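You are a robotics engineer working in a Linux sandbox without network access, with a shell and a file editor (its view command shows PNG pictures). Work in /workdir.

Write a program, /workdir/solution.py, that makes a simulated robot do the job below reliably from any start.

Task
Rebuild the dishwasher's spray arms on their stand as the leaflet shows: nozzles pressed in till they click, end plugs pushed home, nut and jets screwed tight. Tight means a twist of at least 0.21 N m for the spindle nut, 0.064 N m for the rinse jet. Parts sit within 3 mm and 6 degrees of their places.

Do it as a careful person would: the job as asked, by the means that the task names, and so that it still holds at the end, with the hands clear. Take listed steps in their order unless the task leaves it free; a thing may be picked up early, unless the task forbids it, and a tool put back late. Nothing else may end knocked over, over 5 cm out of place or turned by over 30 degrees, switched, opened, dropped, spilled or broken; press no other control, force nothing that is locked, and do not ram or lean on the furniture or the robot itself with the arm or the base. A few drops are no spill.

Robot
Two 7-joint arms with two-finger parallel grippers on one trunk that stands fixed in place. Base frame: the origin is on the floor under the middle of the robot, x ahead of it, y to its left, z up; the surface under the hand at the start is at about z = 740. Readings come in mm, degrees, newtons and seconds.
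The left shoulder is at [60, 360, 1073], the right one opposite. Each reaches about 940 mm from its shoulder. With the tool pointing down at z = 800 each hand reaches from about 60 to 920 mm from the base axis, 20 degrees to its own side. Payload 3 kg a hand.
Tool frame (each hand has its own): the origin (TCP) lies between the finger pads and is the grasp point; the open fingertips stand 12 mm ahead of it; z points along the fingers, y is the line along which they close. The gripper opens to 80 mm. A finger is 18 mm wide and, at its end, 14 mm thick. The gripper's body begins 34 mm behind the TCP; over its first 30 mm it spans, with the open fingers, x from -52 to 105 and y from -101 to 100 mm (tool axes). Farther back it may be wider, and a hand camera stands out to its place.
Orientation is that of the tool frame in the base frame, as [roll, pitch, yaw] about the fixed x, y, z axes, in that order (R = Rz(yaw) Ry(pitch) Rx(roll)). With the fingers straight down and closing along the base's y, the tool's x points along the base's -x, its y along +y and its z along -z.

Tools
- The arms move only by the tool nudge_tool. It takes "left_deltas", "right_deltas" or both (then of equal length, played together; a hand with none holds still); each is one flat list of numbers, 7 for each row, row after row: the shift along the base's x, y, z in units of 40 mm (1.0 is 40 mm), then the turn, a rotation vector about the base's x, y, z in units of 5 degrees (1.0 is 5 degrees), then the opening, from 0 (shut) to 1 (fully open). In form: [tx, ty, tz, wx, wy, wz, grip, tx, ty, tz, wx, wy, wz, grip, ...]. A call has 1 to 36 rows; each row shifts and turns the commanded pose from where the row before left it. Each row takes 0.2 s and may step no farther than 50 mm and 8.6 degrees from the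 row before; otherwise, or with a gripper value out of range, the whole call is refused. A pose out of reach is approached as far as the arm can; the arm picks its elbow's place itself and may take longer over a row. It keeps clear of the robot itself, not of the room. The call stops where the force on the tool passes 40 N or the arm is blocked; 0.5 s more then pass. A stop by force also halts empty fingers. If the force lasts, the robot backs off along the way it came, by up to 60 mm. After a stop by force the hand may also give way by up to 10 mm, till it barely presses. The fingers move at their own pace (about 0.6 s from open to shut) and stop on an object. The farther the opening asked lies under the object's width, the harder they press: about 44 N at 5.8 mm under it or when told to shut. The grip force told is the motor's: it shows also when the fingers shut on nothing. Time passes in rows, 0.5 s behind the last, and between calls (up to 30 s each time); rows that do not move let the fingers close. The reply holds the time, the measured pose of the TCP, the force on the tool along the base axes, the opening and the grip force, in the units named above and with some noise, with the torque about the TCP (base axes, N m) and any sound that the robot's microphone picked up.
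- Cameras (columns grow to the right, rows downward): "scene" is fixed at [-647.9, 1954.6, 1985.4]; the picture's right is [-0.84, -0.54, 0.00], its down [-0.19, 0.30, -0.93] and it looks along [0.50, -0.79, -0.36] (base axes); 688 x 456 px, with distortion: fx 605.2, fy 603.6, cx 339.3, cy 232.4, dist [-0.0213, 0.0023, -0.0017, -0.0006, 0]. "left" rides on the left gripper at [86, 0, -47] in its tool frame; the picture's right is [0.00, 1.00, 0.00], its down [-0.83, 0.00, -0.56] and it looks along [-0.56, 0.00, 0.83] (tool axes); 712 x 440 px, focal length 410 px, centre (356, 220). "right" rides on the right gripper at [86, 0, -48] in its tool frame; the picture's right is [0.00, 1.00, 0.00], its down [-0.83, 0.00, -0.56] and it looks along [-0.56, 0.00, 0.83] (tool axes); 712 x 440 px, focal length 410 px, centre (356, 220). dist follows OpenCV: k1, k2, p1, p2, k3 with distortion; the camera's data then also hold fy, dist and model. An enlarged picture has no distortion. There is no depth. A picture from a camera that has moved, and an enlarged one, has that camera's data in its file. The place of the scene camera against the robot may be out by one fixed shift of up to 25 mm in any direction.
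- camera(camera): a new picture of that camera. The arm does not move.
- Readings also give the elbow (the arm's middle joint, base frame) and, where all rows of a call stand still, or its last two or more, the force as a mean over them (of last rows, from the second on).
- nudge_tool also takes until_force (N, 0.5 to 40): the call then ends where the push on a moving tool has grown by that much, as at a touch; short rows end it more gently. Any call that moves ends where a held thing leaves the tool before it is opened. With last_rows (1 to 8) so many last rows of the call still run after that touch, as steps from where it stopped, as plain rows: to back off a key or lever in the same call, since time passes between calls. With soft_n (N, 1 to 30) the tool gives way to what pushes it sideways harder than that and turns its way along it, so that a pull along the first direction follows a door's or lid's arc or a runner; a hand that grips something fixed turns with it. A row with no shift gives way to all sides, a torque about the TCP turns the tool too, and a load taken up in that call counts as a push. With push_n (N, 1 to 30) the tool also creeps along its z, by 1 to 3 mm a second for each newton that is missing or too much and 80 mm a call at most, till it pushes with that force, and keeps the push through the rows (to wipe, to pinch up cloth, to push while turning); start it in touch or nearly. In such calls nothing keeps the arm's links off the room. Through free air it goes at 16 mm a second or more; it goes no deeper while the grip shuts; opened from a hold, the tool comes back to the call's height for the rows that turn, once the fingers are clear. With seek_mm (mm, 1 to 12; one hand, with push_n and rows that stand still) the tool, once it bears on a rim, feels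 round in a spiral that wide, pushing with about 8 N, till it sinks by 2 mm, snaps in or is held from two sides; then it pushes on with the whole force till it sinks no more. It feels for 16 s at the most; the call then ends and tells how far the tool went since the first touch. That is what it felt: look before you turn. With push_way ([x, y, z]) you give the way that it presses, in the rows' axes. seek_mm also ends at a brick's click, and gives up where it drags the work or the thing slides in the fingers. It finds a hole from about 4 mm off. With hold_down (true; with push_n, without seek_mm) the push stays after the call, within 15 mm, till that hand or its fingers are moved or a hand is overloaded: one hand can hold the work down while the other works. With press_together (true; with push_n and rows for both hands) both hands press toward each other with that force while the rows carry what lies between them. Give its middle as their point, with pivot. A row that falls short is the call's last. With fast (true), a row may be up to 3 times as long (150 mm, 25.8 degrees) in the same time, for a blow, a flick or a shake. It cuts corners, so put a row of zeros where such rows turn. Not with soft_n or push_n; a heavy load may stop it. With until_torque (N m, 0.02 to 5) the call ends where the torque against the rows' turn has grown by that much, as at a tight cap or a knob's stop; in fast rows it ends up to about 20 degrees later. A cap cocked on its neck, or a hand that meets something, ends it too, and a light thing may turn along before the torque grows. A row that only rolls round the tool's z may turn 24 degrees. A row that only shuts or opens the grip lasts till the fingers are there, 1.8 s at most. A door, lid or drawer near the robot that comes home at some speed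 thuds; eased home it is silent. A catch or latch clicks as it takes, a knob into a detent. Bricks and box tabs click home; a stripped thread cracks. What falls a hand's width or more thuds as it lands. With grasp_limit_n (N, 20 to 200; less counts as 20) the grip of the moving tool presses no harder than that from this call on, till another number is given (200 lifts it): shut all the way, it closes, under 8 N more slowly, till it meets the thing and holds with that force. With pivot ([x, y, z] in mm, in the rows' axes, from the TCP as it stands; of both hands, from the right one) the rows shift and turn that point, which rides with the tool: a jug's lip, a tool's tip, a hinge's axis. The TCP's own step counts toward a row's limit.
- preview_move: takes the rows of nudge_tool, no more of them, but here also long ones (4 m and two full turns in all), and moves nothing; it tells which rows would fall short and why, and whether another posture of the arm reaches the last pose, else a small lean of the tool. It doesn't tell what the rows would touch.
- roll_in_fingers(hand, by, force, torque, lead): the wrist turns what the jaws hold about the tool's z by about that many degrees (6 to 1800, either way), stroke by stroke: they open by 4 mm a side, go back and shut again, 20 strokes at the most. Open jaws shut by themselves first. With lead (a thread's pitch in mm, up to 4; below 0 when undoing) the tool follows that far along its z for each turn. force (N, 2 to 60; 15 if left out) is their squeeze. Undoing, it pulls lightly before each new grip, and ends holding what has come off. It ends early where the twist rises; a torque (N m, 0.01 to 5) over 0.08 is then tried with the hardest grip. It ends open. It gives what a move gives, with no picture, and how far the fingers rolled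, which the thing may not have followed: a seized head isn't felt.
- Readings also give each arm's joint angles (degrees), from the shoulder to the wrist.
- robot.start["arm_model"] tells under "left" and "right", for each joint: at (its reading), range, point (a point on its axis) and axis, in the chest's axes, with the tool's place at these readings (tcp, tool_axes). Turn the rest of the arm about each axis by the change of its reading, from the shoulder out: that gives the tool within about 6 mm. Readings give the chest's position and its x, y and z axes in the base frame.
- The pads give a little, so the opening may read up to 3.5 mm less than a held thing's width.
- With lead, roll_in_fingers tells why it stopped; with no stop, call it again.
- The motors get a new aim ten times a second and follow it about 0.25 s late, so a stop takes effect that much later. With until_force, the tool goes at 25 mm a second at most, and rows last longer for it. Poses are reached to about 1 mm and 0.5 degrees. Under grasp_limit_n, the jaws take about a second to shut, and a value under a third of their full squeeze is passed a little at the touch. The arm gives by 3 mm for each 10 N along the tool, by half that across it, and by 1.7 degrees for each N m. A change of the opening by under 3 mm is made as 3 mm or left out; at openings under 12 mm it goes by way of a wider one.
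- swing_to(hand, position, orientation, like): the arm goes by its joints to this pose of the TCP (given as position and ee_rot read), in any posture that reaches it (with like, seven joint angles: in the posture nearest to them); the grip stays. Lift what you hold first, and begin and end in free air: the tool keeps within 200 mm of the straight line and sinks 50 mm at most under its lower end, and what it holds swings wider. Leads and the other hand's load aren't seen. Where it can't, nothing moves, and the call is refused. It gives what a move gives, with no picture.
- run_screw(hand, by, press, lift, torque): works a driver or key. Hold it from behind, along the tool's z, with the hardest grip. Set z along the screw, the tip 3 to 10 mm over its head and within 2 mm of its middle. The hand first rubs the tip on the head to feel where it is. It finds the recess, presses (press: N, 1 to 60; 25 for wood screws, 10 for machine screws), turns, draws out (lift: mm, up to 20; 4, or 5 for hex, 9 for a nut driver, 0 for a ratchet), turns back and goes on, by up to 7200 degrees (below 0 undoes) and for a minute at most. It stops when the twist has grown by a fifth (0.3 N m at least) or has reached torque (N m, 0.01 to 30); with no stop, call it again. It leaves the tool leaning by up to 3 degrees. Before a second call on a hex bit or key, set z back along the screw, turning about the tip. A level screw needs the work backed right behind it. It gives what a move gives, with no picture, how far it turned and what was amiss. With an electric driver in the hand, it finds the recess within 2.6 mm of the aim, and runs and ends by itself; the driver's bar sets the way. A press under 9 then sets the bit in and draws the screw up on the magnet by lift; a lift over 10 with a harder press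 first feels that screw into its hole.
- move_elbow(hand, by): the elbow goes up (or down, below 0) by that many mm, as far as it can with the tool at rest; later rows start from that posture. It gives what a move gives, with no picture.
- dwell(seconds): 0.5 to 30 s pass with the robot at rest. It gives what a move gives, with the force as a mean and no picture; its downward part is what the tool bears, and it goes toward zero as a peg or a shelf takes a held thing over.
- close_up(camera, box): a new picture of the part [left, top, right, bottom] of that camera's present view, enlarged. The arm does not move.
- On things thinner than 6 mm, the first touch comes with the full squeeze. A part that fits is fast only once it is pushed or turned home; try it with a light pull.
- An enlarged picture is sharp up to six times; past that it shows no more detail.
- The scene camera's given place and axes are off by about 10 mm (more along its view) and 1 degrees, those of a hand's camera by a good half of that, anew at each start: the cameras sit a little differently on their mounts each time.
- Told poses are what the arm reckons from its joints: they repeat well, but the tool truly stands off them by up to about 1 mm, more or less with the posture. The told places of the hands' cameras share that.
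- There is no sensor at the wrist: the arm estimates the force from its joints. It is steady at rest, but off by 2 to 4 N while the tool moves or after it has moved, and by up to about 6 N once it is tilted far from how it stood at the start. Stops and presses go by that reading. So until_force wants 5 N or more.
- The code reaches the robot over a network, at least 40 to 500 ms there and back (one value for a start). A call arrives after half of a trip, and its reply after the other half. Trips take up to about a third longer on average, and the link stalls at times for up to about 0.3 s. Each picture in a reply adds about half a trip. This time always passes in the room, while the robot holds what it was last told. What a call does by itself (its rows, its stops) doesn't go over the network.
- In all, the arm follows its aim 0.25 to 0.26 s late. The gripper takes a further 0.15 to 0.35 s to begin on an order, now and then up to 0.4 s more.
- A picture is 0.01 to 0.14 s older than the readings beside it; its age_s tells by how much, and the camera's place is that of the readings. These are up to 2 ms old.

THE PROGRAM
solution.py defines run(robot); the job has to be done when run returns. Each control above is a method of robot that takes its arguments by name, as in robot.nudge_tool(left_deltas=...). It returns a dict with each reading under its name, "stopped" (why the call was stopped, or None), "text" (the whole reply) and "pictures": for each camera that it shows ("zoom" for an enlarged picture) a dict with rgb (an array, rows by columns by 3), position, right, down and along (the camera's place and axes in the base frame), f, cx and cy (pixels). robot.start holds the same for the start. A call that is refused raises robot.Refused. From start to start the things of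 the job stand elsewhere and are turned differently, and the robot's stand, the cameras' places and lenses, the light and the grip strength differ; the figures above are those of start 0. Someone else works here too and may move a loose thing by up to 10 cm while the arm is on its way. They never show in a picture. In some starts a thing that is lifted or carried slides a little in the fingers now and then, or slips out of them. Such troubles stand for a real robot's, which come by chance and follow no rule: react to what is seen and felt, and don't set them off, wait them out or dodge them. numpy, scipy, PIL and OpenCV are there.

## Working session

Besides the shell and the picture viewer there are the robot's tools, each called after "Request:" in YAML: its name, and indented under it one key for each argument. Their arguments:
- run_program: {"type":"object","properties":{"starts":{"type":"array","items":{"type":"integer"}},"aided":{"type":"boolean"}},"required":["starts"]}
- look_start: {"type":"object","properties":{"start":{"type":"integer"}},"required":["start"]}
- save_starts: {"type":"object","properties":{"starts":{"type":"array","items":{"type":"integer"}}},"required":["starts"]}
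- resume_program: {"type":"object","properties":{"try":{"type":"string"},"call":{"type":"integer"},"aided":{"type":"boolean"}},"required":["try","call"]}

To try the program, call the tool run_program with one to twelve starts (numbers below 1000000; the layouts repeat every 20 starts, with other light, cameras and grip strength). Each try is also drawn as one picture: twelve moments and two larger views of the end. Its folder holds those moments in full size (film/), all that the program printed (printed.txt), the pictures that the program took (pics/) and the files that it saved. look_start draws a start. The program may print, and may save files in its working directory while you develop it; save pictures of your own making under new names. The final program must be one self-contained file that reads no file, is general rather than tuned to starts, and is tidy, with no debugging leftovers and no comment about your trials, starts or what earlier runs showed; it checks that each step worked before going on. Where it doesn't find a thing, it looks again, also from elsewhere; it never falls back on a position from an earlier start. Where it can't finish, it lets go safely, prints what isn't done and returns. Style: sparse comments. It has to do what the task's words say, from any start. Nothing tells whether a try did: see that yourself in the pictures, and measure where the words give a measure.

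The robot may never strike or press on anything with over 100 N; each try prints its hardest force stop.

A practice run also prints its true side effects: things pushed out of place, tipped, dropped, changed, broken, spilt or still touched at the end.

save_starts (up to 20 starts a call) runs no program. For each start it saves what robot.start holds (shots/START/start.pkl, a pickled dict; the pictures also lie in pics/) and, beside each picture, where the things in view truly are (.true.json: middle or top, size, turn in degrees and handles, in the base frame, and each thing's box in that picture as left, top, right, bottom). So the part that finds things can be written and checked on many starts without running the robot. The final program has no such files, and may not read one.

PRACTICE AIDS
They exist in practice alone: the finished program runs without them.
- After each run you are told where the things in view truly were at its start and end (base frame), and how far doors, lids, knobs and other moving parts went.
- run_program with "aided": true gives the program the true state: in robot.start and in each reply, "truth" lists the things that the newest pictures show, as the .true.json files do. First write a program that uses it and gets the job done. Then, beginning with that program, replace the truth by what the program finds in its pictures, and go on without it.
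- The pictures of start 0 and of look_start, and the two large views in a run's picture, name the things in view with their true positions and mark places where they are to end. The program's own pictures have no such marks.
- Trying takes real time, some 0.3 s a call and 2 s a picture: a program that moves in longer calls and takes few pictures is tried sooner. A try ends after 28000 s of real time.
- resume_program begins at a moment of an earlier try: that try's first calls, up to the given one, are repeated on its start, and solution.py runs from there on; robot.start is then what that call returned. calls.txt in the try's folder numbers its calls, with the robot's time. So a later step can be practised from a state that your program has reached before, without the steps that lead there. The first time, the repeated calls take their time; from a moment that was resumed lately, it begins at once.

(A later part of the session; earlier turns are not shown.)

```bash
cd /workdir; cat src/h_job.py
```

```text
# ---------------------------------------------------------------- taking and laying down

class Handler(Crew):
    def hover(self, tool, height):
        """A pose over a tool pose from which the camera sees its place well."""
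        yaw, pitch = yaw_and_pitch(tool.R)
        camera = tool.R @ MOUNT.p
        height = max(height, 0.55 * norm(camera[:2]) - camera[2])
        return tool.shifted(EZ * height + rz(yaw) @ EX * 30 * max(0, np.sin(np.radians(pitch))))

    def vantage(self, arm, tool, point):
        """A pose over a tool pose from which the camera sees round the point, past the load."""
        start, terrain = self.hover(tool, 22), self.site.terrain()
        shifts = grid((120, 120, 20), 20, rz(yaw_and_pitch(tool.R)[0])) + 20 * EZ
        inward = unit(arm.pivots[0] - tool.p)
        poses = [start.shifted(s) for s in sorted(shifts, key=lambda s: norm(s) - 0.2 * s @ inward)]
        for pose, room in zip(poses, arm.solve(poses)[1]):
            if room > 4 and terrain.headroom(pose(arm.outline()), 15) > 10 and arm.would_see(pose, around(point, 10)):
                return pose
        return start.shifted(40 * EZ)

    def feasible(self, plan, thing):
        arm, pick, place = plan.arm, plan.start @ plan.grasp, plan.goal @ plan.grasp
        there = self.route(arm, arm.aim, self.hover(pick, 45)) + [pick]
        on = self.route(arm, pick, self.hover(place, 60), (thing, plan.grasp.inv())) + [place]
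        on += arm.glide(self.hover(place, 60), Pose(place.p + 130 * EZ, stance(yaw_and_pitch(place.R)[0])))
        for path, tool, pose in ((there, pick, plan.start), (there + on, place, plan.goal)):
            step = 1 + len(path) // 30
            if not arm.can([p for k, p in enumerate(path) if k % step == 0 or p in (pick, place)]):
                self.planner.shun(arm, pose(thing.shape.middle), tool.R, np.inf)
                return False
        return True

    def plan(self, thing, seats):
        for _ in range(12):
            plan = self.planner.plan(thing, seats)
            log('plan', thing.name, plan.arm.side, round(plan.cost, 1), 'final' if plan.seat else 'RELAY', thing.pose.p, np.round(yaw_and_pitch((plan.start @ plan.grasp).R)), plan.goal.p, np.round(yaw_and_pitch((plan.goal @ plan.grasp).R)), plan.grasp.p, plan.width, plan.gap)
            self.park(self.arms[plan.arm is self.arms[0]])
            if self.feasible(plan, thing):
                return plan
        raise Trouble(f'the {thing.name} is out of reach')

    def approach(self, thing, seats):
        """Brings a hand over the thing, and looks till the plan suits what is there."""
        plan = self.plan(thing, seats)
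        for _ in range(5):
            arm = plan.arm
            arm.opening = min(plan.width + 30, 80)
            self.travel(arm, self.hover(plan.start @ plan.grasp, 45))
            before, wide = thing.pose, arm.look()
            self.sight_near(wide, thing.middle, but=thing)
            if not self.sight(thing, [wide], 8):
                bearer = self.stand if thing.host else thing
                bearer.lose()
                self.search(bearer, [wide])
                plan = self.plan(thing, seats)
                continue
            if thing.shape.radius < 50:
                self.sight(thing, [arm.look(around(thing.middle, thing.shape.radius))], 2)
            plan.start = thing.pose @ before.inv() @ plan.start
            tool, terrain = plan.start @ plan.grasp, self.site.terrain()
            for plan.gap in (plan.gap, GAP, TIGHT) if angle(before.R[2], thing.pose.R[2]) < 5 else ():
                if self.planner.crowding(terrain, tool.p[None], tool.R[None], np.array([plan.width]), [plan.gap])[0] < np.inf:
                    return plan
            plan = self.plan(thing, seats)
        raise Trouble(f'found no free grasp on the {thing.name}')

    def grip(self, thing, plan):
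        arm, tool = plan.arm, plan.start @ plan.grasp
        arm.opening = plan.width + 2 * plan.gap
        arm.move(tool.shifted(EZ * 24), within=0.6)
        blocked = arm.press(tool.p - arm.pose.p, 9, 4)
        if not blocked:
            arm.move(tool, within=0.5)
            arm.set_jaws(0)
        log('grip', thing.name, arm.width, plan.width, tool.gap(arm.pose))
        if blocked or not -3.8 - 3 * (not plan.seat) < arm.width - plan.width < 1.4:
            self.planner.shun(arm, plan.start(thing.shape.middle), tool.R, 1.0)
            raise Trouble(f'the fingers did not close on the {thing.name}')
        held, planned = arm.pose.inv() @ plan.start, plan.grasp.inv()
        arm.load, thing.held = (thing, Pose((held.p[0], planned.p[1], held.p[2]), planned.R)), True
        arm.came_from = tool
        self.check_load(arm)

    def check_load(self, arm):
        """Measures where the part sits in the fingers, since it may have slid."""
        thing, held = arm.load
        arm.check_hold()
        view = arm.look(around((arm.pose @ held)(thing.shape.middle), thing.shape.radius + 3))
        view.blockers.pop()
        bodies, tool = self.site.bodies(), view.tool

        def measure(guess, slack, doubt):
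            pose, merit = fit([view], thing.shape, guess, slack, 1.5, bodies, tool.R)
            log('   hyp', held.gap(tool.inv() @ pose), round(merit, 2))
            return merit - doubt, pose

        def slid(tilt):
            guess = tool @ Pose(EZ * PAD, ry(tilt)) @ held.shifted(-EZ * PAD)
            return home_in([view], thing.shape, guess, (9, 0, 9), 1.5, 0, bodies, tool.R)

        # Depth and tilt are hard to see from the hand, so a change in them needs a clearly better match.
        found = [measure(tool @ held, (0.15, 0.4, 0.3, 0, 0, 0), 0), measure(slid(0), (1, 0.5, 1, 0, 0, 0), 0.1)]
        step = 6 if thing.shape.radius < 50 else 2
        for tilt in range(-5 * step, 6 * step, step) if found[0][0] < 0.55 else (0,):
            found.append(measure(slid(tilt), (1.5, 0.5, 1.5, 0.3, 3, 0.3), 0.16))
        merit, seen = max(found, key=lambda f: f[0])
        log('load', view.n, thing.name, held.gap(view.tool.inv() @ seen), round(merit, 2), arm.width)
        DRAW.append((view.n, thing.name, seen.p, seen.R))
        if merit > SURE - 0.1:
            arm.load = thing, tool.inv() @ seen

    def let_go(self, arm, pose):
        thing = arm.load[0]
        arm.set_jaws(arm.width + 7)
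        thing.held, arm.load = False, None
        thing.place(pose)
        arm.back_off(EZ * 25)

    def lay(self, arm, tool, lands):
        self.travel(arm, self.hover(tool, 30))
        arm.move(tool.shifted(EZ * 10))
        arm.press(EZ * -18, 5, 1.2)
        log('laid', tool.gap(arm.pose), arm.force)
        arm.move(arm.pose.shifted(EZ * 0.5))
        self.let_go(arm, lands)

    def rise(self, arm):
        if arm.pose.p[2] < 940:
            arm.back_off(EZ * (940 - arm.pose.p[2]))
        arm.unwind()

    def recover(self, arm):
        """After trouble: brings the hand up, and lays a held part back where it came from."""
        if arm.parked and not arm.load:
            return
        arm.ease()
        if arm.load and arm.load[0].host:
            self.let_go(arm, arm.pose @ arm.load[1])
        elif arm.load and arm.width < 6:
            thing, arm.load = arm.load[0], None
            thing.place(arm.pose)
            thing.lose()
        elif not arm.load and arm.opening == 0:
            arm.set_jaws(arm.width + 8)
        self.rise(arm)
        if arm.load:
            self.lay(arm, arm.came_from, arm.came_from @ arm.load[1])
            self.rise(arm)

    def topple(self, thing):
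        """Tips a spray arm that lies on its side back onto its underside, with the shut fingertips against its hub."""
        arm, hub = self.nearest_arm(thing.middle), thing.shape.hulls[1]

        def stroke(tool_yaw):
            way = unit(-thing.pose.R[:, 2] * (1, 1, 0))
            face = thing.pose(EZ * hub[:, 2].max())
            tip = vec(*face[:2], thing.pose(hub)[:, 2].max() - 8)
            start = Pose(tip + 12 * EZ - way * 15, stance(heading(way) + tool_yaw))
            return start, start.shifted(way * 27)

        terrain = self.site.terrain(but=thing)
        free = [yaw for yaw in (0, 180) if arm.solve(stroke(yaw))[1].min() > 4
                and min(terrain.headroom(pose(np.vstack([HAND, finger_points(0)])), 2) for pose in stroke(yaw)) > 1]
        if not free:
            raise Trouble(f'found no way to turn the {thing.name} over')
        arm.opening = 40.0
        self.travel(arm, self.hover(stroke(free[0])[0], 60))
        if self.sight(thing, [arm.look()], 8):
            start, end = stroke(free[0])
            arm.opening = 0.0
            arm.move(start.shifted(EZ * 20), within=0.7)
            if not arm.press(EZ * -20, 7, 3):
                arm.press(end.p - start.p, 12, 3)
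            arm.back_off(EZ * 60)
        thing.lose()


# ---------------------------------------------------------------- the job

HOME = 2.2


class Job(Handler):
    def __init__(self, robot):
        super().__init__(robot)
        stand = self.stand
        self.wash, rinse = (next(t for t in self.site.things if t.shape is s) for s in (WASH_ARM, RINSE_ARM))
        wash = self.wash
        self.steps = [[Seat('bush', stand, (0, 0, 30), 77)], [Seat('wash', stand, (0, 0, 34), 73)],
                      *[[Seat(colour, wash, (x, 0, 18), 7) for x in xs] for colour, xs in WASH_HOLES.items()],
                      [Seat('plug', wash, (k * 159, 0, 9), 16, ry(-90 * k)) for k in (-1, 1)],
                      [Seat('coupling', wash, (0, 0, 18), 55)], [Seat('rinse', wash, (0, 0, 38), 35, rz(90))],
                      [Seat('ring', stand, (0, 0, 88), 19)], [Seat('nut', stand, (0, 0, 96), 11)],
                      [Seat('jet', rinse, (x, 0, 12), 6) for x in RINSE_HOLES]]

    def find_stand(self, views=()):
        self.stand.lose()
        self.search(self.stand, views)

    def arrive(self, arm, tool):
        """Comes down to a pose by the stand once that is seen from above. Gives whether it was still there."""
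        self.travel(arm, aloft(tool, arm.outline()))
        view = arm.look()
        if self.sight(self.stand, [view], 5) is False:
            self.find_stand([view])
            return False
        self.travel(arm, tool)
        return True

    def aim_at(self, arm, seat):
        """Measures the seat from where the hand is. Gives whether it is there."""
        wide = arm.look()
        on_stand = self.sight(self.stand, [wide], 5)
        if seat.host is not self.stand:
            on_stand = self.sight(seat.host, [wide], 5) or (seat.on_spindle and on_stand)
        if not on_stand:
            return False
        close, bearer = arm.look(around(seat.mouth, 14)), self.stand if seat.on_spindle else seat.host
        pose, merit = fit([close], bearer.shape, bearer.pose, (1, 1, 0.1, 0, 0, 0), 1.2, self.site.bodies(but=bearer))
        log('mouth', close.n, bearer.name, bearer.pose.gap(pose), round(merit, 2))
        DRAW.append((close.n, bearer.name, pose.p, pose.R))
        if merit > 0.35:
            bearer.place(pose)
        return merit > 0.35

    def drive(self, arm, seat):
        """Moves the held part home from just before its hole or shaft. Gives whether it got there."""
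        shape, way = seat.kind.shape, seat.way

        def short():
            return seat.short(arm.pose @ arm.load[1])

        def advance(to, force, step):
            # The arm gives more along the tool than across it, so a firm push with a slanting tool has to lean.
            share = arm.pose.R[:, 2] @ way
            lean = 0.3 * share * (arm.pose.R[:, 2] - share * way) * (force > 10)
            touched = arm.press((way + lean) * (short() - to), force, step)
            log('advance', to, force, touched, round(short(), 1), arm.force, arm.clicked)
            arm.check_hold()
            return touched

        # The fingertips may meet the host before the part is home.
        spare = self.site.terrain().headroom(arm.pose.shifted(way * short())(finger_points(arm.width)), 0)
        arm.clicked = False
        for attempt in range(4):
            if shape is NOZZLE:
                advance(1, 8, 1.2)
                advance(-9, 24, 1.5)
                if arm.clicked or short() < 4.5:
                    return True
            elif shape is PLUG:
                advance(1, 6, 1.2)
                if short() < 5:
                    advance(-8, 11, 1.0)
                if short() < 2.5:
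                    return short() > -6
            elif shape in THREADS:
                touched = advance(-3, 6, 1.0)
                if shape is NUT or short() < 4.6:
                    return touched or short() > -1.5
            else:
                if short() < seat.lead - 5 or not advance(seat.lead - 6, 7, 1.2):
                    if short() < 16 or not advance(14, 7, 3):
                        advance(-5, 7, 1.5)
                if short() < 1.8 - min(spare, 0):
                    return short() > -4
            arm.ease()
            if attempt and shape in (COUPLING, RINSE_ARM) and short() < 12:
                part = arm.pose @ arm.load[1]
                arm.move(Pose(part.p + 2 * EZ, rz(3.0 * attempt * (-1) ** attempt) @ part.R) @ arm.load[1].inv())
            arm.feel(way)
        return False

    def insert(self, thing, plan):
        arm, seat = plan.arm, plan.seat
        turned = seat.pose.inv() @ plan.goal

        def tool(before):
            return (seat.pose @ turned @ arm.load[1].inv()).shifted(-seat.way * before)

        for _ in range(3):
            if not self.arrive(arm, self.vantage(arm, tool(seat.lead + 6), seat.mouth)):
                continue
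            self.check_load(arm)
            if not self.aim_at(arm, seat):
                self.find_stand()
                continue
            terrain = self.site.terrain()
            for pose in (tool(seat.short(station)) for station in seat.stations()):
                room = min(terrain.headroom(pose(finger_points(arm.width)), 0) + 2, terrain.headroom(pose(HAND), 1))
                if room < 0 or arm.solve([pose])[1][0] < 0:
                    raise Trouble(f'the grasp on the {thing.name} leaves no room at its place')
            self.travel(arm, tool(seat.lead + 3).shifted(EZ * 12), margin=4)
            arm.move(tool(seat.lead + 3), step=6, within=0.35)
            log('over', tool(seat.lead + 3).gap(arm.pose), arm.force)
            if self.drive(arm, seat):
                thing.attach(seat.host)
                seat.part = thing
                return self.leave(arm, seat)
            arm.look()
            arm.back_off(-seat.way * (seat.lead + 5 - seat.short(arm.pose @ arm.load[1])))
        raise Trouble(f'the {thing.name} did not go on')

    def leave(self, arm, seat):
        """Lets go of a part in its seat and checks it. A threaded one is screwed tight first if the grasp allows it."""
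        thing, held = arm.load
        grasp, fast = held.inv(), arm.clicked or thing.shape not in (NOZZLE, *THREADS)
        if thing.shape in THREADS and norm(grasp.p[:2]) < 2 and grasp.R[2, 2] < -0.995:
            fast = self.screw(arm, seat)
        else:
            arm.ease()
            self.let_go(arm, arm.pose @ held)
        seat.done = self.confirm(arm, seat) < HOME and fast
        truth(thing.name.split()[-1], 'stand', 'wash arm')

    def screw(self, arm, seat):
        """Gives whether the part got tight at its seat."""
        thing, held = arm.load
        pitch, torque, least = THREADS[thing.shape]
        thing.place(arm.pose @ held)
        thing.held, arm.load = False, None
        short, twist = seat.short(thing.pose), 0.0
        for _ in range(7):
            twist = arm.twist(min(1800, 360 * (max(short, 0) / pitch + 0.8)), torque, pitch)
            before, short = short, self.inspect(arm, seat)
            log('rolled', twist, before, short); truth(thing.name.split()[-1], 'stand', 'rinse arm', 'wash arm')
            if short is None or twist >= least or short > max(HOME, before - 0.7):
                break
            if before < 1 and short < 1:
                torque = least
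        if twist and short and short > HOME:
            arm.twist(-400, 2 * torque, -pitch)
            arm.set_jaws(arm.width + 7)
        arm.back_off(EZ * 25)
        return twist >= least

    def inspect(self, arm, seat):
        """Measures a part at its seat from where the hand is. Gives how far it is short of home, or None if it isn't seen."""
        thing, shape = seat.part, seat.part.shape
        view = arm.look()
        self.sight(seat.host, [view], 2)
        bodies, way = self.site.bodies(but=thing), seat.way
        home = Pose(seat.pose.p, swing(thing.pose.R[:, 2], seat.pose.R[:, 2]) @ thing.pose.R)
        if shape.radius < 50:
            view = arm.look(around(home(shape.middle) - way * seat.short(thing.pose) / 2, shape.radius + 6))
        yaws, spin = range(0, 60, 6) if shape is JET else [0], 3 * (thing.kind.order < 24)

        def guess(start, heights):
            offsets = np.outer(heights, -way if start is home else start.R[:, 2])
            score = slide([view], shape, start, offsets, yaws, 0.8, bodies)
            k, j = np.unravel_index(score.argmax(), score.shape)
            return score.max(), Pose(start.p + offsets[j], rz(yaws[k]) @ start.R)

        pose, merit = fit([view], shape, guess(home, np.arange(-1.5, min(seat.lead, 20) + 2, 0.5))[1], (0.6, 0.6, 0.6, 1, 1, spin), 1.5, bodies)
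        leaning = False
        if thing.kind.stem and merit < 0.62:
            starts = [home.turned(turn(rz(a) @ EX * lean), home.p - EZ) for lean in (7, 14, 21) for a in range(0, 360, 30)]
            for _, start in sorted((guess(s, np.arange(2, 7.1, 0.5)) for s in starts), key=lambda g: -g[0])[:4]:
                seen, better = fit([view], shape, start, (0.4, 0.4, 0.6, 3, 3, spin), 1.5, bodies)
                log('   lean', home.gap(seen), round(better, 2))
                if better > merit + 0.08 * (not leaning):
                    pose, merit, leaning = seen, better, True
        colour = tint([view], thing.kind, pose, bodies)
        log('inspect', view.n, thing.name, home.gap(pose), round(seat.short(pose), 1), round(merit, 2), round(colour, 2))
        DRAW.append((view.n, thing.name, pose.p, pose.R))
        if merit * min(1.0, colour / 0.3) < SURE:
            return None
        short = seat.short(pose)
        thing.place(pose if leaning else Pose(home.p - way * max(short, 0) * (short > 1), rz(home.gap(pose)[5]) @ home.R))
        return max(short, HOME) if leaning else short

    def confirm(self, arm, seat):
        """Like inspect, but from more sides if need be. A part that isn't there is given up as lost."""
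        for yaw in (0, 70, -70, None):
            short = self.inspect(arm, seat)
            if short is not None:
                return short
            if yaw is not None:
                self.look_at(arm, seat, yaw)
        thing, seat.part, seat.done = seat.part, None, False
        thing.lose()
        raise Trouble(f'the {thing.name} is not in its place')

    def look_at(self, arm, seat, yaw=0):
        arm.opening = 80.0
        view = self.gaze(arm, seat.pose.p, yaw, 10, 200)
        if not self.sight(self.stand, [view], 5):
            self.find_stand([view])
            self.gaze(arm, seat.pose.p, yaw, 10, 200)

    def poke(self, seat):
        """Presses a half-way nozzle home with the shut fingertips."""
        arm = self.nearest_arm(seat.pose.p)
        arm.opening, arm.clicked = 30.0, False
        if not self.arrive(arm, self.hover(self.planner.poke(arm, seat.pose.p + 21 * EZ), 40)):
            return
        self.confirm(arm, seat)
        if seat.lean > 4:
            return
        tool = self.planner.poke(arm, seat.pose.p + 21 * EZ)
        arm.opening = 0.0
        self.travel(arm, tool.shifted(EZ * 15))
        arm.move(tool, within=0.7)
        firm = False
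        for force in (22, 31):
            if not arm.clicked:
                firm = arm.press(EZ * -22, force, 1.5)
                log('poke', arm.pose.p - seat.pose.p, arm.force, arm.clicked)
        arm.back_off(EZ * 30)
        arm.set_jaws(40)
        short = self.confirm(arm, seat)
        seat.done = short < HOME and (arm.clicked or firm and short < 0.7)
        if not seat.done:
            raise Trouble(f'the {seat.part.name} did not click')

    def regrip(self, seat):
        """Takes hold of a part that is in its seat but not yet home, sets it upright and brings it there."""
        plan = self.approach(seat.part, [seat])
        arm = plan.arm
        self.grip(seat.part, plan)
        if seat.lean > 2:
            part = arm.pose @ arm.load[1]
            upright = Pose(seat.pose.p + EZ * seat.short(part), swing(part.R[:, 2], EZ) @ part.R)
            arm.fly(straight(arm.aim, upright @ arm.load[1].inv(), 1, 3))
        if not self.drive(arm, seat):
            raise Trouble(f'the {seat.part.name} did not go home')
        self.leave(arm, seat)

    def centre_wash_arm(self):
        """The wash arm has play on its bush, and the coupling needs its socket right round the spindle."""
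        wash, seat = self.wash, self.steps[1][0]
        for _ in range(4):
            arm = self.nearest_arm(wash.middle)
            arm.opening = 80.0
            view = self.gaze(arm, seat.mouth, 0, 30, 160)
            if not (self.sight(self.stand, [view], 5) and self.sight(wash, [view], 5)):
                self.find_stand([view])
                continue
            close = arm.look(around(seat.mouth - 25 * EZ, 20))
            for thing in (self.stand, wash):
                pose, merit = fit([close], thing.shape, thing.pose, (1, 1, 0, 0, 0, 0), 1.2, self.site.bodies(but=thing))
                DRAW.append((close.n, thing.name, pose.p, pose.R))
                thing.place(pose)
            shift, spin = (seat.pose.p - wash.pose.p) * (1, 1, 0), wrap(seat.pose.yaw - wash.pose.yaw, 180)
            log('centre', shift, spin); truth('stand', 'wash arm')
            if norm(shift) < 0.8:
                return
            plan = self.approach(wash, [seat])
            arm, goal = plan.arm, Pose(wash.pose.p + shift, rz(spin) @ wash.pose.R) @ wash.pose.inv()
            self.grip(wash, plan)
            arm.move(goal @ plan.start @ plan.grasp, step=1, within=0.3)
            self.let_go(arm, goal @ wash.pose)

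    def fit_one(self, seats):
        loose = [t for t in self.site.all(seats[0].kind) if not t.host]
        # Lying parts go first, as the hand needs the most room for them; one that gave trouble waits its turn.
        thing = min(loose, key=lambda t: (t.snags, 2 if t.lost else round(abs(t.pose.R[2, 2]))))
        thing.snags += 1
        if thing.lost:
            self.search(thing)
        if thing.shape in (WASH_ARM, RINSE_ARM) and abs(thing.pose.R[2, 2]) < 0.5:
            return self.topple(thing)
        if thing.shape is COUPLING:
            self.centre_wash_arm()
        plan = self.approach(thing, seats)
        self.grip(thing, plan)
        thing.snags = 0
        plan.arm.fly(straight(plan.arm.aim, plan.arm.aim.shifted(EZ * 12), 4), settle=0)
        if plan.seat:
            self.insert(thing, plan)
        else:
            self.lay(plan.arm, plan.goal @ plan.arm.load[1].inv(), plan.lands)

    def do_step(self, seats):
        troubles, shaken = 0, False
        for _ in range(12 * len(seats)):
            try:
                for arm in self.arms * shaken:
                    self.recover(arm)
                shaken, begun = False, [seat for seat in seats if seat.part and not seat.done]
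                if begun:
                    (self.poke if begun[0].kind.shape is NOZZLE and begun[0].lean <= 4 else self.regrip)(begun[0])
                elif all(seat.done for seat in seats):
                    return
                else:
                    self.fit_one([seat for seat in seats if not seat.part])
                dump(self, 'step')
            except (Trouble, self.robot.Refused) as trouble:
                log('TROUBLE', trouble)
                troubles, shaken = troubles + 1, True
                if troubles > 4 + len(seats):
                    raise
        raise Trouble(f'could not fit the {seats[0].kind.name}')

    def check_plugs(self):
        """The plugs are a sliding fit, and the later work may have shaken them out a little."""
        seats = next(seats for seats in self.steps if seats[0].kind.shape is PLUG)
        for seat in seats:
            arm = self.nearest_arm(seat.pose.p)
            self.look_at(arm, seat, wrap(heading(seat.way) + 90 - arm.bearing(seat.pose.p), 180))
            try:
                seat.done = self.confirm(arm, seat) < HOME
            except Trouble:
                seat.done = False
        self.do_step(seats)

    def work(self):
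        self.survey()
        for seats in self.steps:
            self.do_step(seats)
        self.check_plugs()

    def withdraw(self):
        for arm in self.arms:
            try:
                self.recover(arm)
                self.park(arm)
            except (Trouble, self.robot.Refused) as trouble:
                print(f'The {arm.side} hand could not be cleared: {trouble}')


def run(robot):
    job = Job(robot)
    try:
        job.work()
    except (Trouble, robot.Refused) as trouble:
        print(f'Stopped: {trouble}.')
    finally:
        job.withdraw()
    undone = [seat.kind.name for seats in job.steps for seat in seats if not seat.done]
    print('Not done: ' + ', '.join(undone) if undone else 'The spray arms are rebuilt.')
```

```bash
cd /workdir; cat src/a_geom.py src/b_parts.py
```

```text
"""Rebuilds the dishwasher's spray arms on their stand with two arms and their hand cameras."""
import itertools
import re

import cv2
import numpy as np
from scipy.optimize import least_squares
from scipy.spatial.transform import Rotation

EX, EY, EZ = np.eye(3)
DOWN = np.diag([-1.0, 1.0, -1.0])


# ---------------------------------------------------------------- geometry

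def vec(*v):
    return np.array(v, float)


def norm(v):
    return float(np.linalg.norm(v))


def unit(v):
    v = np.asarray(v, float)
    return v / np.maximum(np.linalg.norm(v, axis=-1, keepdims=True), 1e-9)


def turn(w):
    return Rotation.from_rotvec(np.asarray(w, float), degrees=True).as_matrix()


def turn_of(R):
    return Rotation.from_matrix(R).as_rotvec(degrees=True)


def rx(a):
    return turn(EX * a)


def ry(a):
    return turn(EY * a)


def rz(a):
    return turn(EZ * a)


def wrap(a, period=360.0):
    return (a + period / 2) % period - period / 2


def heading(v):
    return float(np.degrees(np.arctan2(v[1], v[0])))


def angle(a, b):
    return float(np.degrees(np.arccos(np.clip(unit(a) @ unit(b), -1, 1))))


def swing(a, b):
    """The smallest rotation that takes direction a to b."""
    axis = np.cross(a, b)
    if norm(axis) < 1e-9:
        axis = np.cross(a, EX if abs(unit(a)[0]) < 0.9 else EY)
    return turn(unit(axis) * angle(a, b))


class Pose:
    def __init__(self, p=(0, 0, 0), R=None):
        self.p = np.array(p, float)
        self.R = np.eye(3) if R is None else np.array(R, float)

    def __matmul__(self, other):
        return Pose(self(other.p), self.R @ other.R)

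    def __call__(self, points):
        return np.asarray(points, float) @ self.R.T + self.p

    def inv(self):
        return Pose(-self.R.T @ self.p, self.R.T)

    def shifted(self, d):
        return Pose(self.p + d, self.R)

    def nudged(self, x):
        return Pose(self.p + x[:3], turn(x[3:]) @ self.R)

    def turned(self, R, about):
        return Pose(about + R @ (self.p - about), R @ self.R)

    def spun(self, yaw, own_point):
        return self.turned(rz(yaw), self(own_point))

    def toward(self, other, share):
        return self.nudged(share * self.gap(other))

    def gap(self, other):
        return np.r_[other.p - self.p, turn_of(other.R @ self.R.T)]

    @property
    def yaw(self):
        return heading(self.R[:, 0])


class Shape:
    """A rigid body as convex solids (they hide things) and the edges that a picture shows."""

    def __init__(self):
        self.solids, self.lines, self.rings, self.cones = [], [], [], []
        self.hulls = []

    def _solid(self, normals, offsets, hull):
        self.solids.append((np.array(normals, float), np.array(offsets, float)))
        self.hulls.append(np.array(hull, float))
        self.cloud = np.vstack(self.hulls)
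        self.middle = (self.cloud.min(0) + self.cloud.max(0)) / 2
        self.radius = np.linalg.norm(self.cloud - self.middle, axis=1).max()

    def line(self, a, b, n1=EZ, n2=EZ, fillet=0.0):
        self.lines.append((vec(*a), vec(*b), vec(*n1), vec(*n2), fillet))
        return self

    def loop(self, points):
        for a, b in zip(points, points[1:] + points[:1]):
            self.line(a, b)
        return self

    def ring(self, radius, z, at=(0, 0)):
        self.rings.append((vec(*at, z), radius))
        return self

    def box(self, size, z, at=(0, 0), fillet=0.0, edges='tsb'):
        """A block standing on height z; edges picks its top, side and bottom edges."""
        half = vec(*size) / 2
        mid = vec(*at, z + half[2])
        normals = np.r_[np.eye(3), -np.eye(3)]
        core, hull = half - fillet, []
        for k, i, j in ((0, 1, 2), (1, 0, 2), (2, 0, 1)):
            for si, sj in itertools.product((-1, 1), repeat=2):
                n1, n2, along = si * np.eye(3)[i], sj * np.eye(3)[j], np.eye(3)[k]
                c = mid + n1 * core[i] + n2 * core[j]
                hull += list(c + (n1 + n2) * fillet + np.outer(np.linspace(-1, 1, 2 + int(half[k] / 4)), along * half))
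                if ('s' if k == 2 else 't' if sj > 0 else 'b') in edges:
                    self.line(c - along * core, c + along * core, n1, n2, fillet)
        self._solid(normals, np.r_[half, half] + normals @ mid - 0.35 * fillet, hull)
        return self

    def lathe(self, profile, faint=()):
        """A convex round body from (radius, z) pairs, bottom to top; faint rims are not looked for."""
        a = np.arange(24) * np.pi / 12
        around = np.c_[np.cos(a), np.sin(a), 0 * a]
        normals, offsets = [-EZ, EZ], [-profile[0][1], profile[-1][1]]
        for (r0, z0), (r1, z1) in zip(profile, profile[1:]):
            n = unit(around * (z1 - z0) + EZ * (r0 - r1))
            normals += list(n)
            offsets += list(np.sum(n * (around * r0 * 0.985 + EZ * z0), 1))
            self.cones.append((r0, z0, r1, z1))
        self._solid(normals, offsets, np.vstack([around[::2] * r + EZ * z for r, z in profile]))
        for k, (r, z) in enumerate(profile):
            if k not in faint:
                self.ring(r, z)
        return self

    def hexagon(self, flats, z0, z1):
        sides = np.array([rz(60 * k) @ EX for k in range(6)])
        tips = [rz(30) @ n * flats / np.sqrt(3) for n in sides]
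        self._solid(np.r_[sides, [-EZ, EZ]], [flats / 2] * 6 + [-z0, z1],
                    [t + EZ * z for t in tips for z in (z0, z1)])
        for z in (z0, z1):
            self.loop([t + EZ * z for t in tips])
        for t in tips:
            self.line(t + EZ * z0, t + EZ * z1)
        return self

    def heights(self, pose, xy):
        """The top of the placed shape over each (x, y); minus infinity beside it."""
        top = np.full(len(xy), -np.inf)
        for normals, offsets in self.solids:
            n = normals @ pose.R.T
            rise = np.where(np.abs(n[:, 2]) < 1e-6, 1e-6, n[:, 2])
            z = (offsets + n @ pose.p - xy @ n[:, :2].T) / rise
            upper, lower = z[:, rise > 0].min(1), z[:, rise < 0].max(1)
            top = np.where(upper > lower, np.maximum(top, upper), top)
        return top

    def hides(self, eye, points, margin=0.08):
        hidden = np.zeros(len(points), bool)
        for normals, offsets in self.solids:
            out = normals @ eye - offsets + margin
            rate = (points - eye) @ normals.T
            t = -out / np.where(np.abs(rate) < 1e-9, 1e-9, rate)
            enter = np.where(rate < 0, t, 0).max(1)
            leave = np.where(rate >= 0, t, 1).min(1)
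            hidden |= np.maximum(enter, 0) < np.minimum(leave, 1)
        return hidden

    def edges(self, eye, step, wanted=None):
        """Points and tangents of the edges that can be seen from eye, in the shape's frame."""
        points, tangents = [], []

        def straight(a, b):
            n = max(1, int(min(norm(b - a) / step, 400)))
            points.append(a + np.outer((np.arange(n) + 1) / (n + 1), b - a))
            tangents.append(np.tile(unit(b - a), (n, 1)))

        for a, b, n1, n2, fillet in self.lines:
            out = n1 * 0
            if fillet:
                f1, f2 = n1 @ (eye - a), n2 @ (eye - a)
                out = fillet * unit(n1 + n2 if f1 * f2 > 0 else n1 * abs(f2) + n2 * abs(f1))
            straight(a + out, b + out)
        for centre, r in self.rings:
            n = int(np.clip(6.28 * r / step, 10, 90))
            a = np.arange(n) * 2 * np.pi / n
            points.append(centre + r * np.c_[np.cos(a), np.sin(a), 0 * a])
            tangents.append(np.c_[-np.sin(a), np.cos(a), 0 * a])
        for r0, z0, r1, z1 in self.cones:
            c = (r0 + (r1 - r0) * (eye[2] - z0) / (z1 - z0)) / max(norm(eye[:2]), 1e-6)
            if abs(c) < 0.95 and z1 - z0 > 0.8 * step:
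                for side in (-1, 1):
                    a = np.arctan2(eye[1], eye[0]) + side * np.arccos(c)
                    way = vec(np.cos(a), np.sin(a), 0)
                    straight(way * r0 + EZ * z0, way * r1 + EZ * z1)
        points, tangents = np.vstack(points), np.vstack(tangents)
        seen = wanted(points) if wanted else np.ones(len(points), bool)
        seen[seen] = ~self.hides(eye, points[seen])
        return points[seen], tangents[seen]
# ---------------------------------------------------------------- the things (mm)

TABLE = 740.0
BOARD_TOP = 20.0
PLATE_TOP = 10.0
BOSS_TOP = 30.0
SPINDLE_TOP = 107.0
WASH_HOLES = {'blue': (-82, -48, 48, 82), 'red': (-116, 116)}
WASH_END = 145.0
RINSE_HOLES = (-92, 92)
MOUNT = Pose((85.8, 0, -47.5), ry(-34.23) @ rz(90))


def rectangle(x, y, z):
    return [(x / 2, y / 2, z), (-x / 2, y / 2, z), (-x / 2, -y / 2, z), (x / 2, -y / 2, z)]


def stand_shape():
    s = Shape().box((260, 110, PLATE_TOP), 0, fillet=1.5, edges='t')
    s.lathe([(19.75, PLATE_TOP), (19.75, BOSS_TOP - 1), (19.2, BOSS_TOP - 0.4)], faint=[2])
    s.lathe([(4.9, BOSS_TOP), (4.9, SPINDLE_TOP - 0.9), (4.2, SPINDLE_TOP - 0.2)], faint=[0, 1])
    for x in (-100, 100):
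        s.box((9.8, 51.8, 23.5), PLATE_TOP, (x, 0), 0.6, 's')
        for k in (-1, 1):
            s.box((9.8, 4.6, 11.5), 33.5, (x, k * 23.6), 0.6, 't')
            s.line((x + k * 4.3, -17, 32.9), (x + k * 4.3, 17, 32.9), k * EX, EZ, 0.6)
    return s


def wash_shape():
    s = Shape().box((2 * WASH_END, 36, 18), 0).box((36, 36, 10), 18, edges='ts').loop(rectangle(20.6, 20.6, 28))
    for x in WASH_HOLES['blue'] + WASH_HOLES['red']:
        s.ring(4.5, 18, (x, 0))
    for x in (-WASH_END, WASH_END):
        s.loop([(x, 15, 15), (x, -15, 15), (x, -15, 3), (x, 15, 3)])
    return s


def rinse_shape():
    s = Shape().box((220, 18, 12), 0).box((31.8, 31.8, 16), 0).ring(5.7, 16)
    for x in RINSE_HOLES:
        s.ring(4, 12, (x, 0))
    return s


def coupling_shape():
    s = Shape().box((19.7, 19.7, 10), 0, fillet=1, edges='sb').box((32, 32, 10), 10, fillet=1, edges='tb')
    return s.box((19.7, 19.7, 10), 20, fillet=1, edges='ts').ring(5.6, 0).ring(5.6, 30)


def leaflet_shape():
    """A tent card; its printed face looks along -x."""
    s = Shape()
    face = [vec(-96.5, -210, 0), vec(-96.5, 210, 0), vec(0, 210, 265), vec(0, -210, 265)]
    slopes = unit([(-265, 0, 96.5), (265, 0, 96.5)])
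    rim = [a + (b - a) * t for a, b in zip(face, face[1:] + face[:1]) for t in np.linspace(0, 1, 20)]
    s._solid(np.r_[slopes, [EY, -EY, -EZ]], [slopes[0, 2] * 265] * 2 + [210, 210, 0], rim)
    return s.loop(face).line(face[0], face[1]).line(face[0], face[1])


def finger_shape(width):
    s = Shape()
    for k in (-1, 1):
        y = k * width / 2
        s.box((17.5, 14, 17.5), -5.5, (0, y + k * 7), edges='')
        s.box((20, 17, 28.5), -34, (0, y + k * 16.5), edges='')
        s.line((8.75, y + k * 9, -3), (8.75, y + k * 9, 8))
        s.line((8.75, y + k * 13.8, -2), (8.75, y + k * 13.8, 8))
        s.line((8.75, y + k * 1.5, -5.5), (8.75, y + k * 7, -5.5))
        s.line((5.25, y + k * 1.5, 8.5), (5.25, y + k * 11, 8.5), EX, EZ, 3.5)
    return s


def skin(size, at, step):
    """Points on a block's faces."""
    points = np.stack(np.meshgrid(*[np.linspace(-s / 2, s / 2, 2 + int(s / step)) for s in size]), -1).reshape(-1, 3)
    return points[(np.abs(points) > vec(*size) / 2 - 0.01).any(1)] + at


def finger_points(width):
    rim = [(0, 12), (3, 12), (5.5, 12), (7.9, 11), (9, 8.5), (9, 5), (9, 1), (9, -5), (9.5, -12), (10, -20), (10.5, -28)]
    return np.array([(i * x, j * (width / 2 + y), z) for x, z in rim for i in (-1, 1) for j in (-1, 1)
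                     for y in np.linspace(0, min(26, 18.5 - 0.375 * z), 5)])


def hand_points():
    wrist = [rz(a) @ vec(r, 0, z) for a in range(0, 360, 12) for r, z in
             ((48, -104), (60, -115), (70, -125), (70, -145), (70, -170), (70, -210), (70, -290))]
    return np.vstack([skin((37, 202, 26), (0, 0, -47), 7), skin((50, 204, 36), (0, 0, -86), 13),
                      skin((22, 32, 36), (-41, 0, -63), 7), skin((20, 26, 36), (86, 0, -65), 7),
                      skin((12, 26, 24), (102, 0, -69), 7), skin((30, 12, 22), (64, 0, -80), 7),
                      skin((26, 12, 14), (36, 0, -85), 7), wrist])


STAND, BOARD, LEAFLET, HAND = stand_shape(), Shape().box((310, 220, 20), 0), leaflet_shape(), hand_points()
LEAFLET_FOOT = Shape().box((40, 420, 0.1), 0, (-76.5, 0), edges='').line((-96.5, -210, 0), (-96.5, 210, 0))
WASH_ARM, RINSE_ARM, COUPLING = wash_shape(), rinse_shape(), coupling_shape()
BUSH = Shape().lathe([(16, 0), (16, 3.9)]).lathe([(9.6, 3.9), (9.6, 16.5), (8.1, 18)]).ring(5.5, 0).ring(5.5, 18)
RING = Shape().lathe([(14, 0.2), (14, 7.6)]).ring(5.6, 0).ring(5.6, 7.8)
NUT = Shape().lathe([(15.85, 0.3), (15.85, 15.6)]).ring(5.3, 0).ring(5.3, 15.8)
NOZZLE = Shape().lathe([(2.8, -7), (4.2, -5.5), (4.2, 0)], faint=[1, 2]).lathe([(8.5, 0), (8.5, 11.1), (6, 14)]).ring(2.2, 14.2)
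JET = Shape().lathe([(2.8, -6), (3.7, -5), (3.7, 0)], faint=[1, 2]).hexagon(14.7, 0, 11).lathe([(5, 11), (3, 16)])
PLUG = Shape().box((18, 36, 14), 0, fillet=1.6).box((11.4, 29.4, 17.2), 12.8, fillet=1.2, edges='ts')

# The pitch of each thread, the twist that it is tightened with, and the least that will do.
THREADS = {NUT: (1.5, 0.27, 0.225), JET: (1.0, 0.11, 0.08)}

# Colours as log red/green, log blue/green and log brightness: their means, then their spreads.
WOOD = vec(0.275, -0.495, 4.85)
COLOURS = {name: (vec(*c[:3]), vec(*c[3:])) for name, c in dict(
    board=(0.0, -0.11, 5.0, 0.08, 0.1, 0.6), slate=(-0.08, -0.02, 4.4, 0.08, 0.09, 0.7),
    steel=(0.08, -0.14, 4.8, 0.13, 0.16, 0.9), white=(0.05, -0.15, 5.35, 0.12, 0.16, 0.45),
    paper=(0.08, -0.2, 5.1, 0.12, 0.14, 0.5), black=(0.05, -0.11, 3.9, 0.14, 0.16, 0.55),
    yellow=(0.28, -1.3, 4.8, 0.16, 0.35, 0.5), brass=(0.3, -1.05, 4.1, 0.15, 0.25, 0.55),
    green=(-0.54, -0.5, 4.1, 0.28, 0.25, 0.9), blue=(-0.4, 0.45, 4.4, 0.28, 0.28, 0.9),
    red=(1.1, -0.22, 4.2, 0.42, 0.25, 0.9)).items()}


class Grip:
    """Where the pads may take a part: the closing axis, the width, and the patch (middle, half sizes) between them."""

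    def __init__(self, axis, width, middle, half, cost=0.0):
        self.frame = Pose(middle, {'x': rz(90), 'y': np.eye(3), 'z': rx(90)}[axis] if isinstance(axis, str) else axis)
        self.width, self.half, self.cost = width, half, cost


def slanting_grip(shape, slant):
    """A grip over the corners of a lying part: good enough to get it out of a tight place."""
    across = (shape.cloud - shape.middle) @ rx(slant)[:, 1]
    return Grip(rx(slant), round(np.ptp(across)), shape.middle + rx(slant)[:, 1] * (across.min() + across.max()) / 2, (2.5, 2.5), 3.0)


class Kind:
    """A sort of thing. It looks alike in `order` turns about its z, and rests as in `rests` (the usual ways first)."""

    def __init__(self, name, shape, colour, order, rests=(np.eye(3),), grips=(), stem=0.0, lays=()):
        self.name, self.shape, self.colour, self.order, self.grips, self.stem = name, shape, colour, order, grips, stem
        self.rests = [self.resting(R) for R in rests]
        self.lays = [(self.resting(a), self.resting(b)) for a, b in [(rests[0], rests[0]), *lays]]
        if stem:
            self.rests.insert(0, Pose())
        self.turns = [rz(360 * k / order) for k in range(order)]
        body = max(shape.hulls, key=lambda h: np.ptp(h, axis=0).prod())
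        self.core = np.vstack([body.mean(0) + s * (body - body.mean(0)) for s in (0.5, 0.75)])

    def resting(self, R):
        return Pose((0, 0, -(self.shape.cloud @ R[2]).min()), R)

    def rockings(self, pose):
        """The pose, and the ways of resting that differ from it by a slight tilt."""
        ups = [rest.R[2] @ spin for rest in self.rests for spin in self.turns[:2] if self.order < 3]
        tilted = [self.resting(pose.R @ swing(up, pose.R[2])) for up in ups if 5 < angle(up, pose.R[2]) < 20]
        return [pose] + [t.shifted(pose.p - self.resting(pose.R).p) for t in tilted]


UPRIGHT, ON_SIDE, UPSIDE_DOWN = np.eye(3), ry(90), rx(180)
NOZZLE_GRIPS = [Grip('y', 17, (0, 0, 5.5), (0, 5.5)), Grip('z', 21.2, (0, 0, 3.6), (2.5, 2.5))]
NOZZLE_GRIPS += [slanting_grip(NOZZLE, slant) for slant in (22.5, 45, 67.5)]
KINDS = dict(
    stand=Kind('stand', STAND, 'slate', 2),
    board=Kind('board', BOARD, 'board', 2),
    leaflet=Kind('leaflet', LEAFLET, 'paper', 1),
    bush=Kind('bearing bush', BUSH, 'white', 24, [UPRIGHT, ry(117), UPSIDE_DOWN],
              [Grip('y', 19.2, (0, 0, 10.2), (0, 6.3)), Grip('y', 32, (0, 0, 2), (0, 2))], lays=[(ry(117), ry(117))]),
    wash=Kind('wash arm', WASH_ARM, 'steel', 2, [UPRIGHT, rx(90)],
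              [Grip('y', 36, (x, 0, 9), (9, 8)) for x in (0, 33)] + [Grip('z', 18, (30, 0, 9), (9, 16))]),
    blue=Kind('blue nozzle', NOZZLE, 'blue', 24, [ON_SIDE, UPSIDE_DOWN], NOZZLE_GRIPS, stem=7),
    red=Kind('red nozzle', NOZZLE, 'red', 24, [ON_SIDE, UPSIDE_DOWN], NOZZLE_GRIPS, stem=7),
    plug=Kind('end plug', PLUG, 'green', 2, [UPRIGHT, ON_SIDE, ry(103), rx(90)],
              [Grip('y', 36, (0, 0, 7), (7.5, 5.5)), Grip('x', 18, (0, 0, 7), (16, 5.5))], lays=[(ry(60), ON_SIDE)]),
    coupling=Kind('square coupling', COUPLING, 'black', 4, [UPRIGHT, ON_SIDE, ry(59)],
                  [Grip('y', 19.7, (0, 0, 25), (9, 4.5)), Grip('y', 32, (0, 0, 15), (15, 4.5))]),
    rinse=Kind('rinse arm', RINSE_ARM, 'steel', 2, [UPRIGHT, rx(90), UPSIDE_DOWN],
               [Grip('y', 31.8, (0, 0, 8), (14, 7.5)), Grip('z', 16, (0, 0, 8), (14, 14))]),
    ring=Kind('thrust ring', RING, 'yellow', 24, [UPRIGHT, ON_SIDE], [Grip('y', 28, (0, 0, 4), (0, 3.8))]),
    nut=Kind('spindle nut', NUT, 'steel', 24, [UPRIGHT, ON_SIDE], [Grip('y', 31.7, (0, 0, 8), (0, 7.6))]),
    jet=Kind('rinse jet', JET, 'brass', 6, [ON_SIDE],
             [Grip('x', 14.7, (0, 0, 5.5), (4, 5.5)), Grip('y', 17, (0, 0, 5.5), (0, 5.5))], stem=6))
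```

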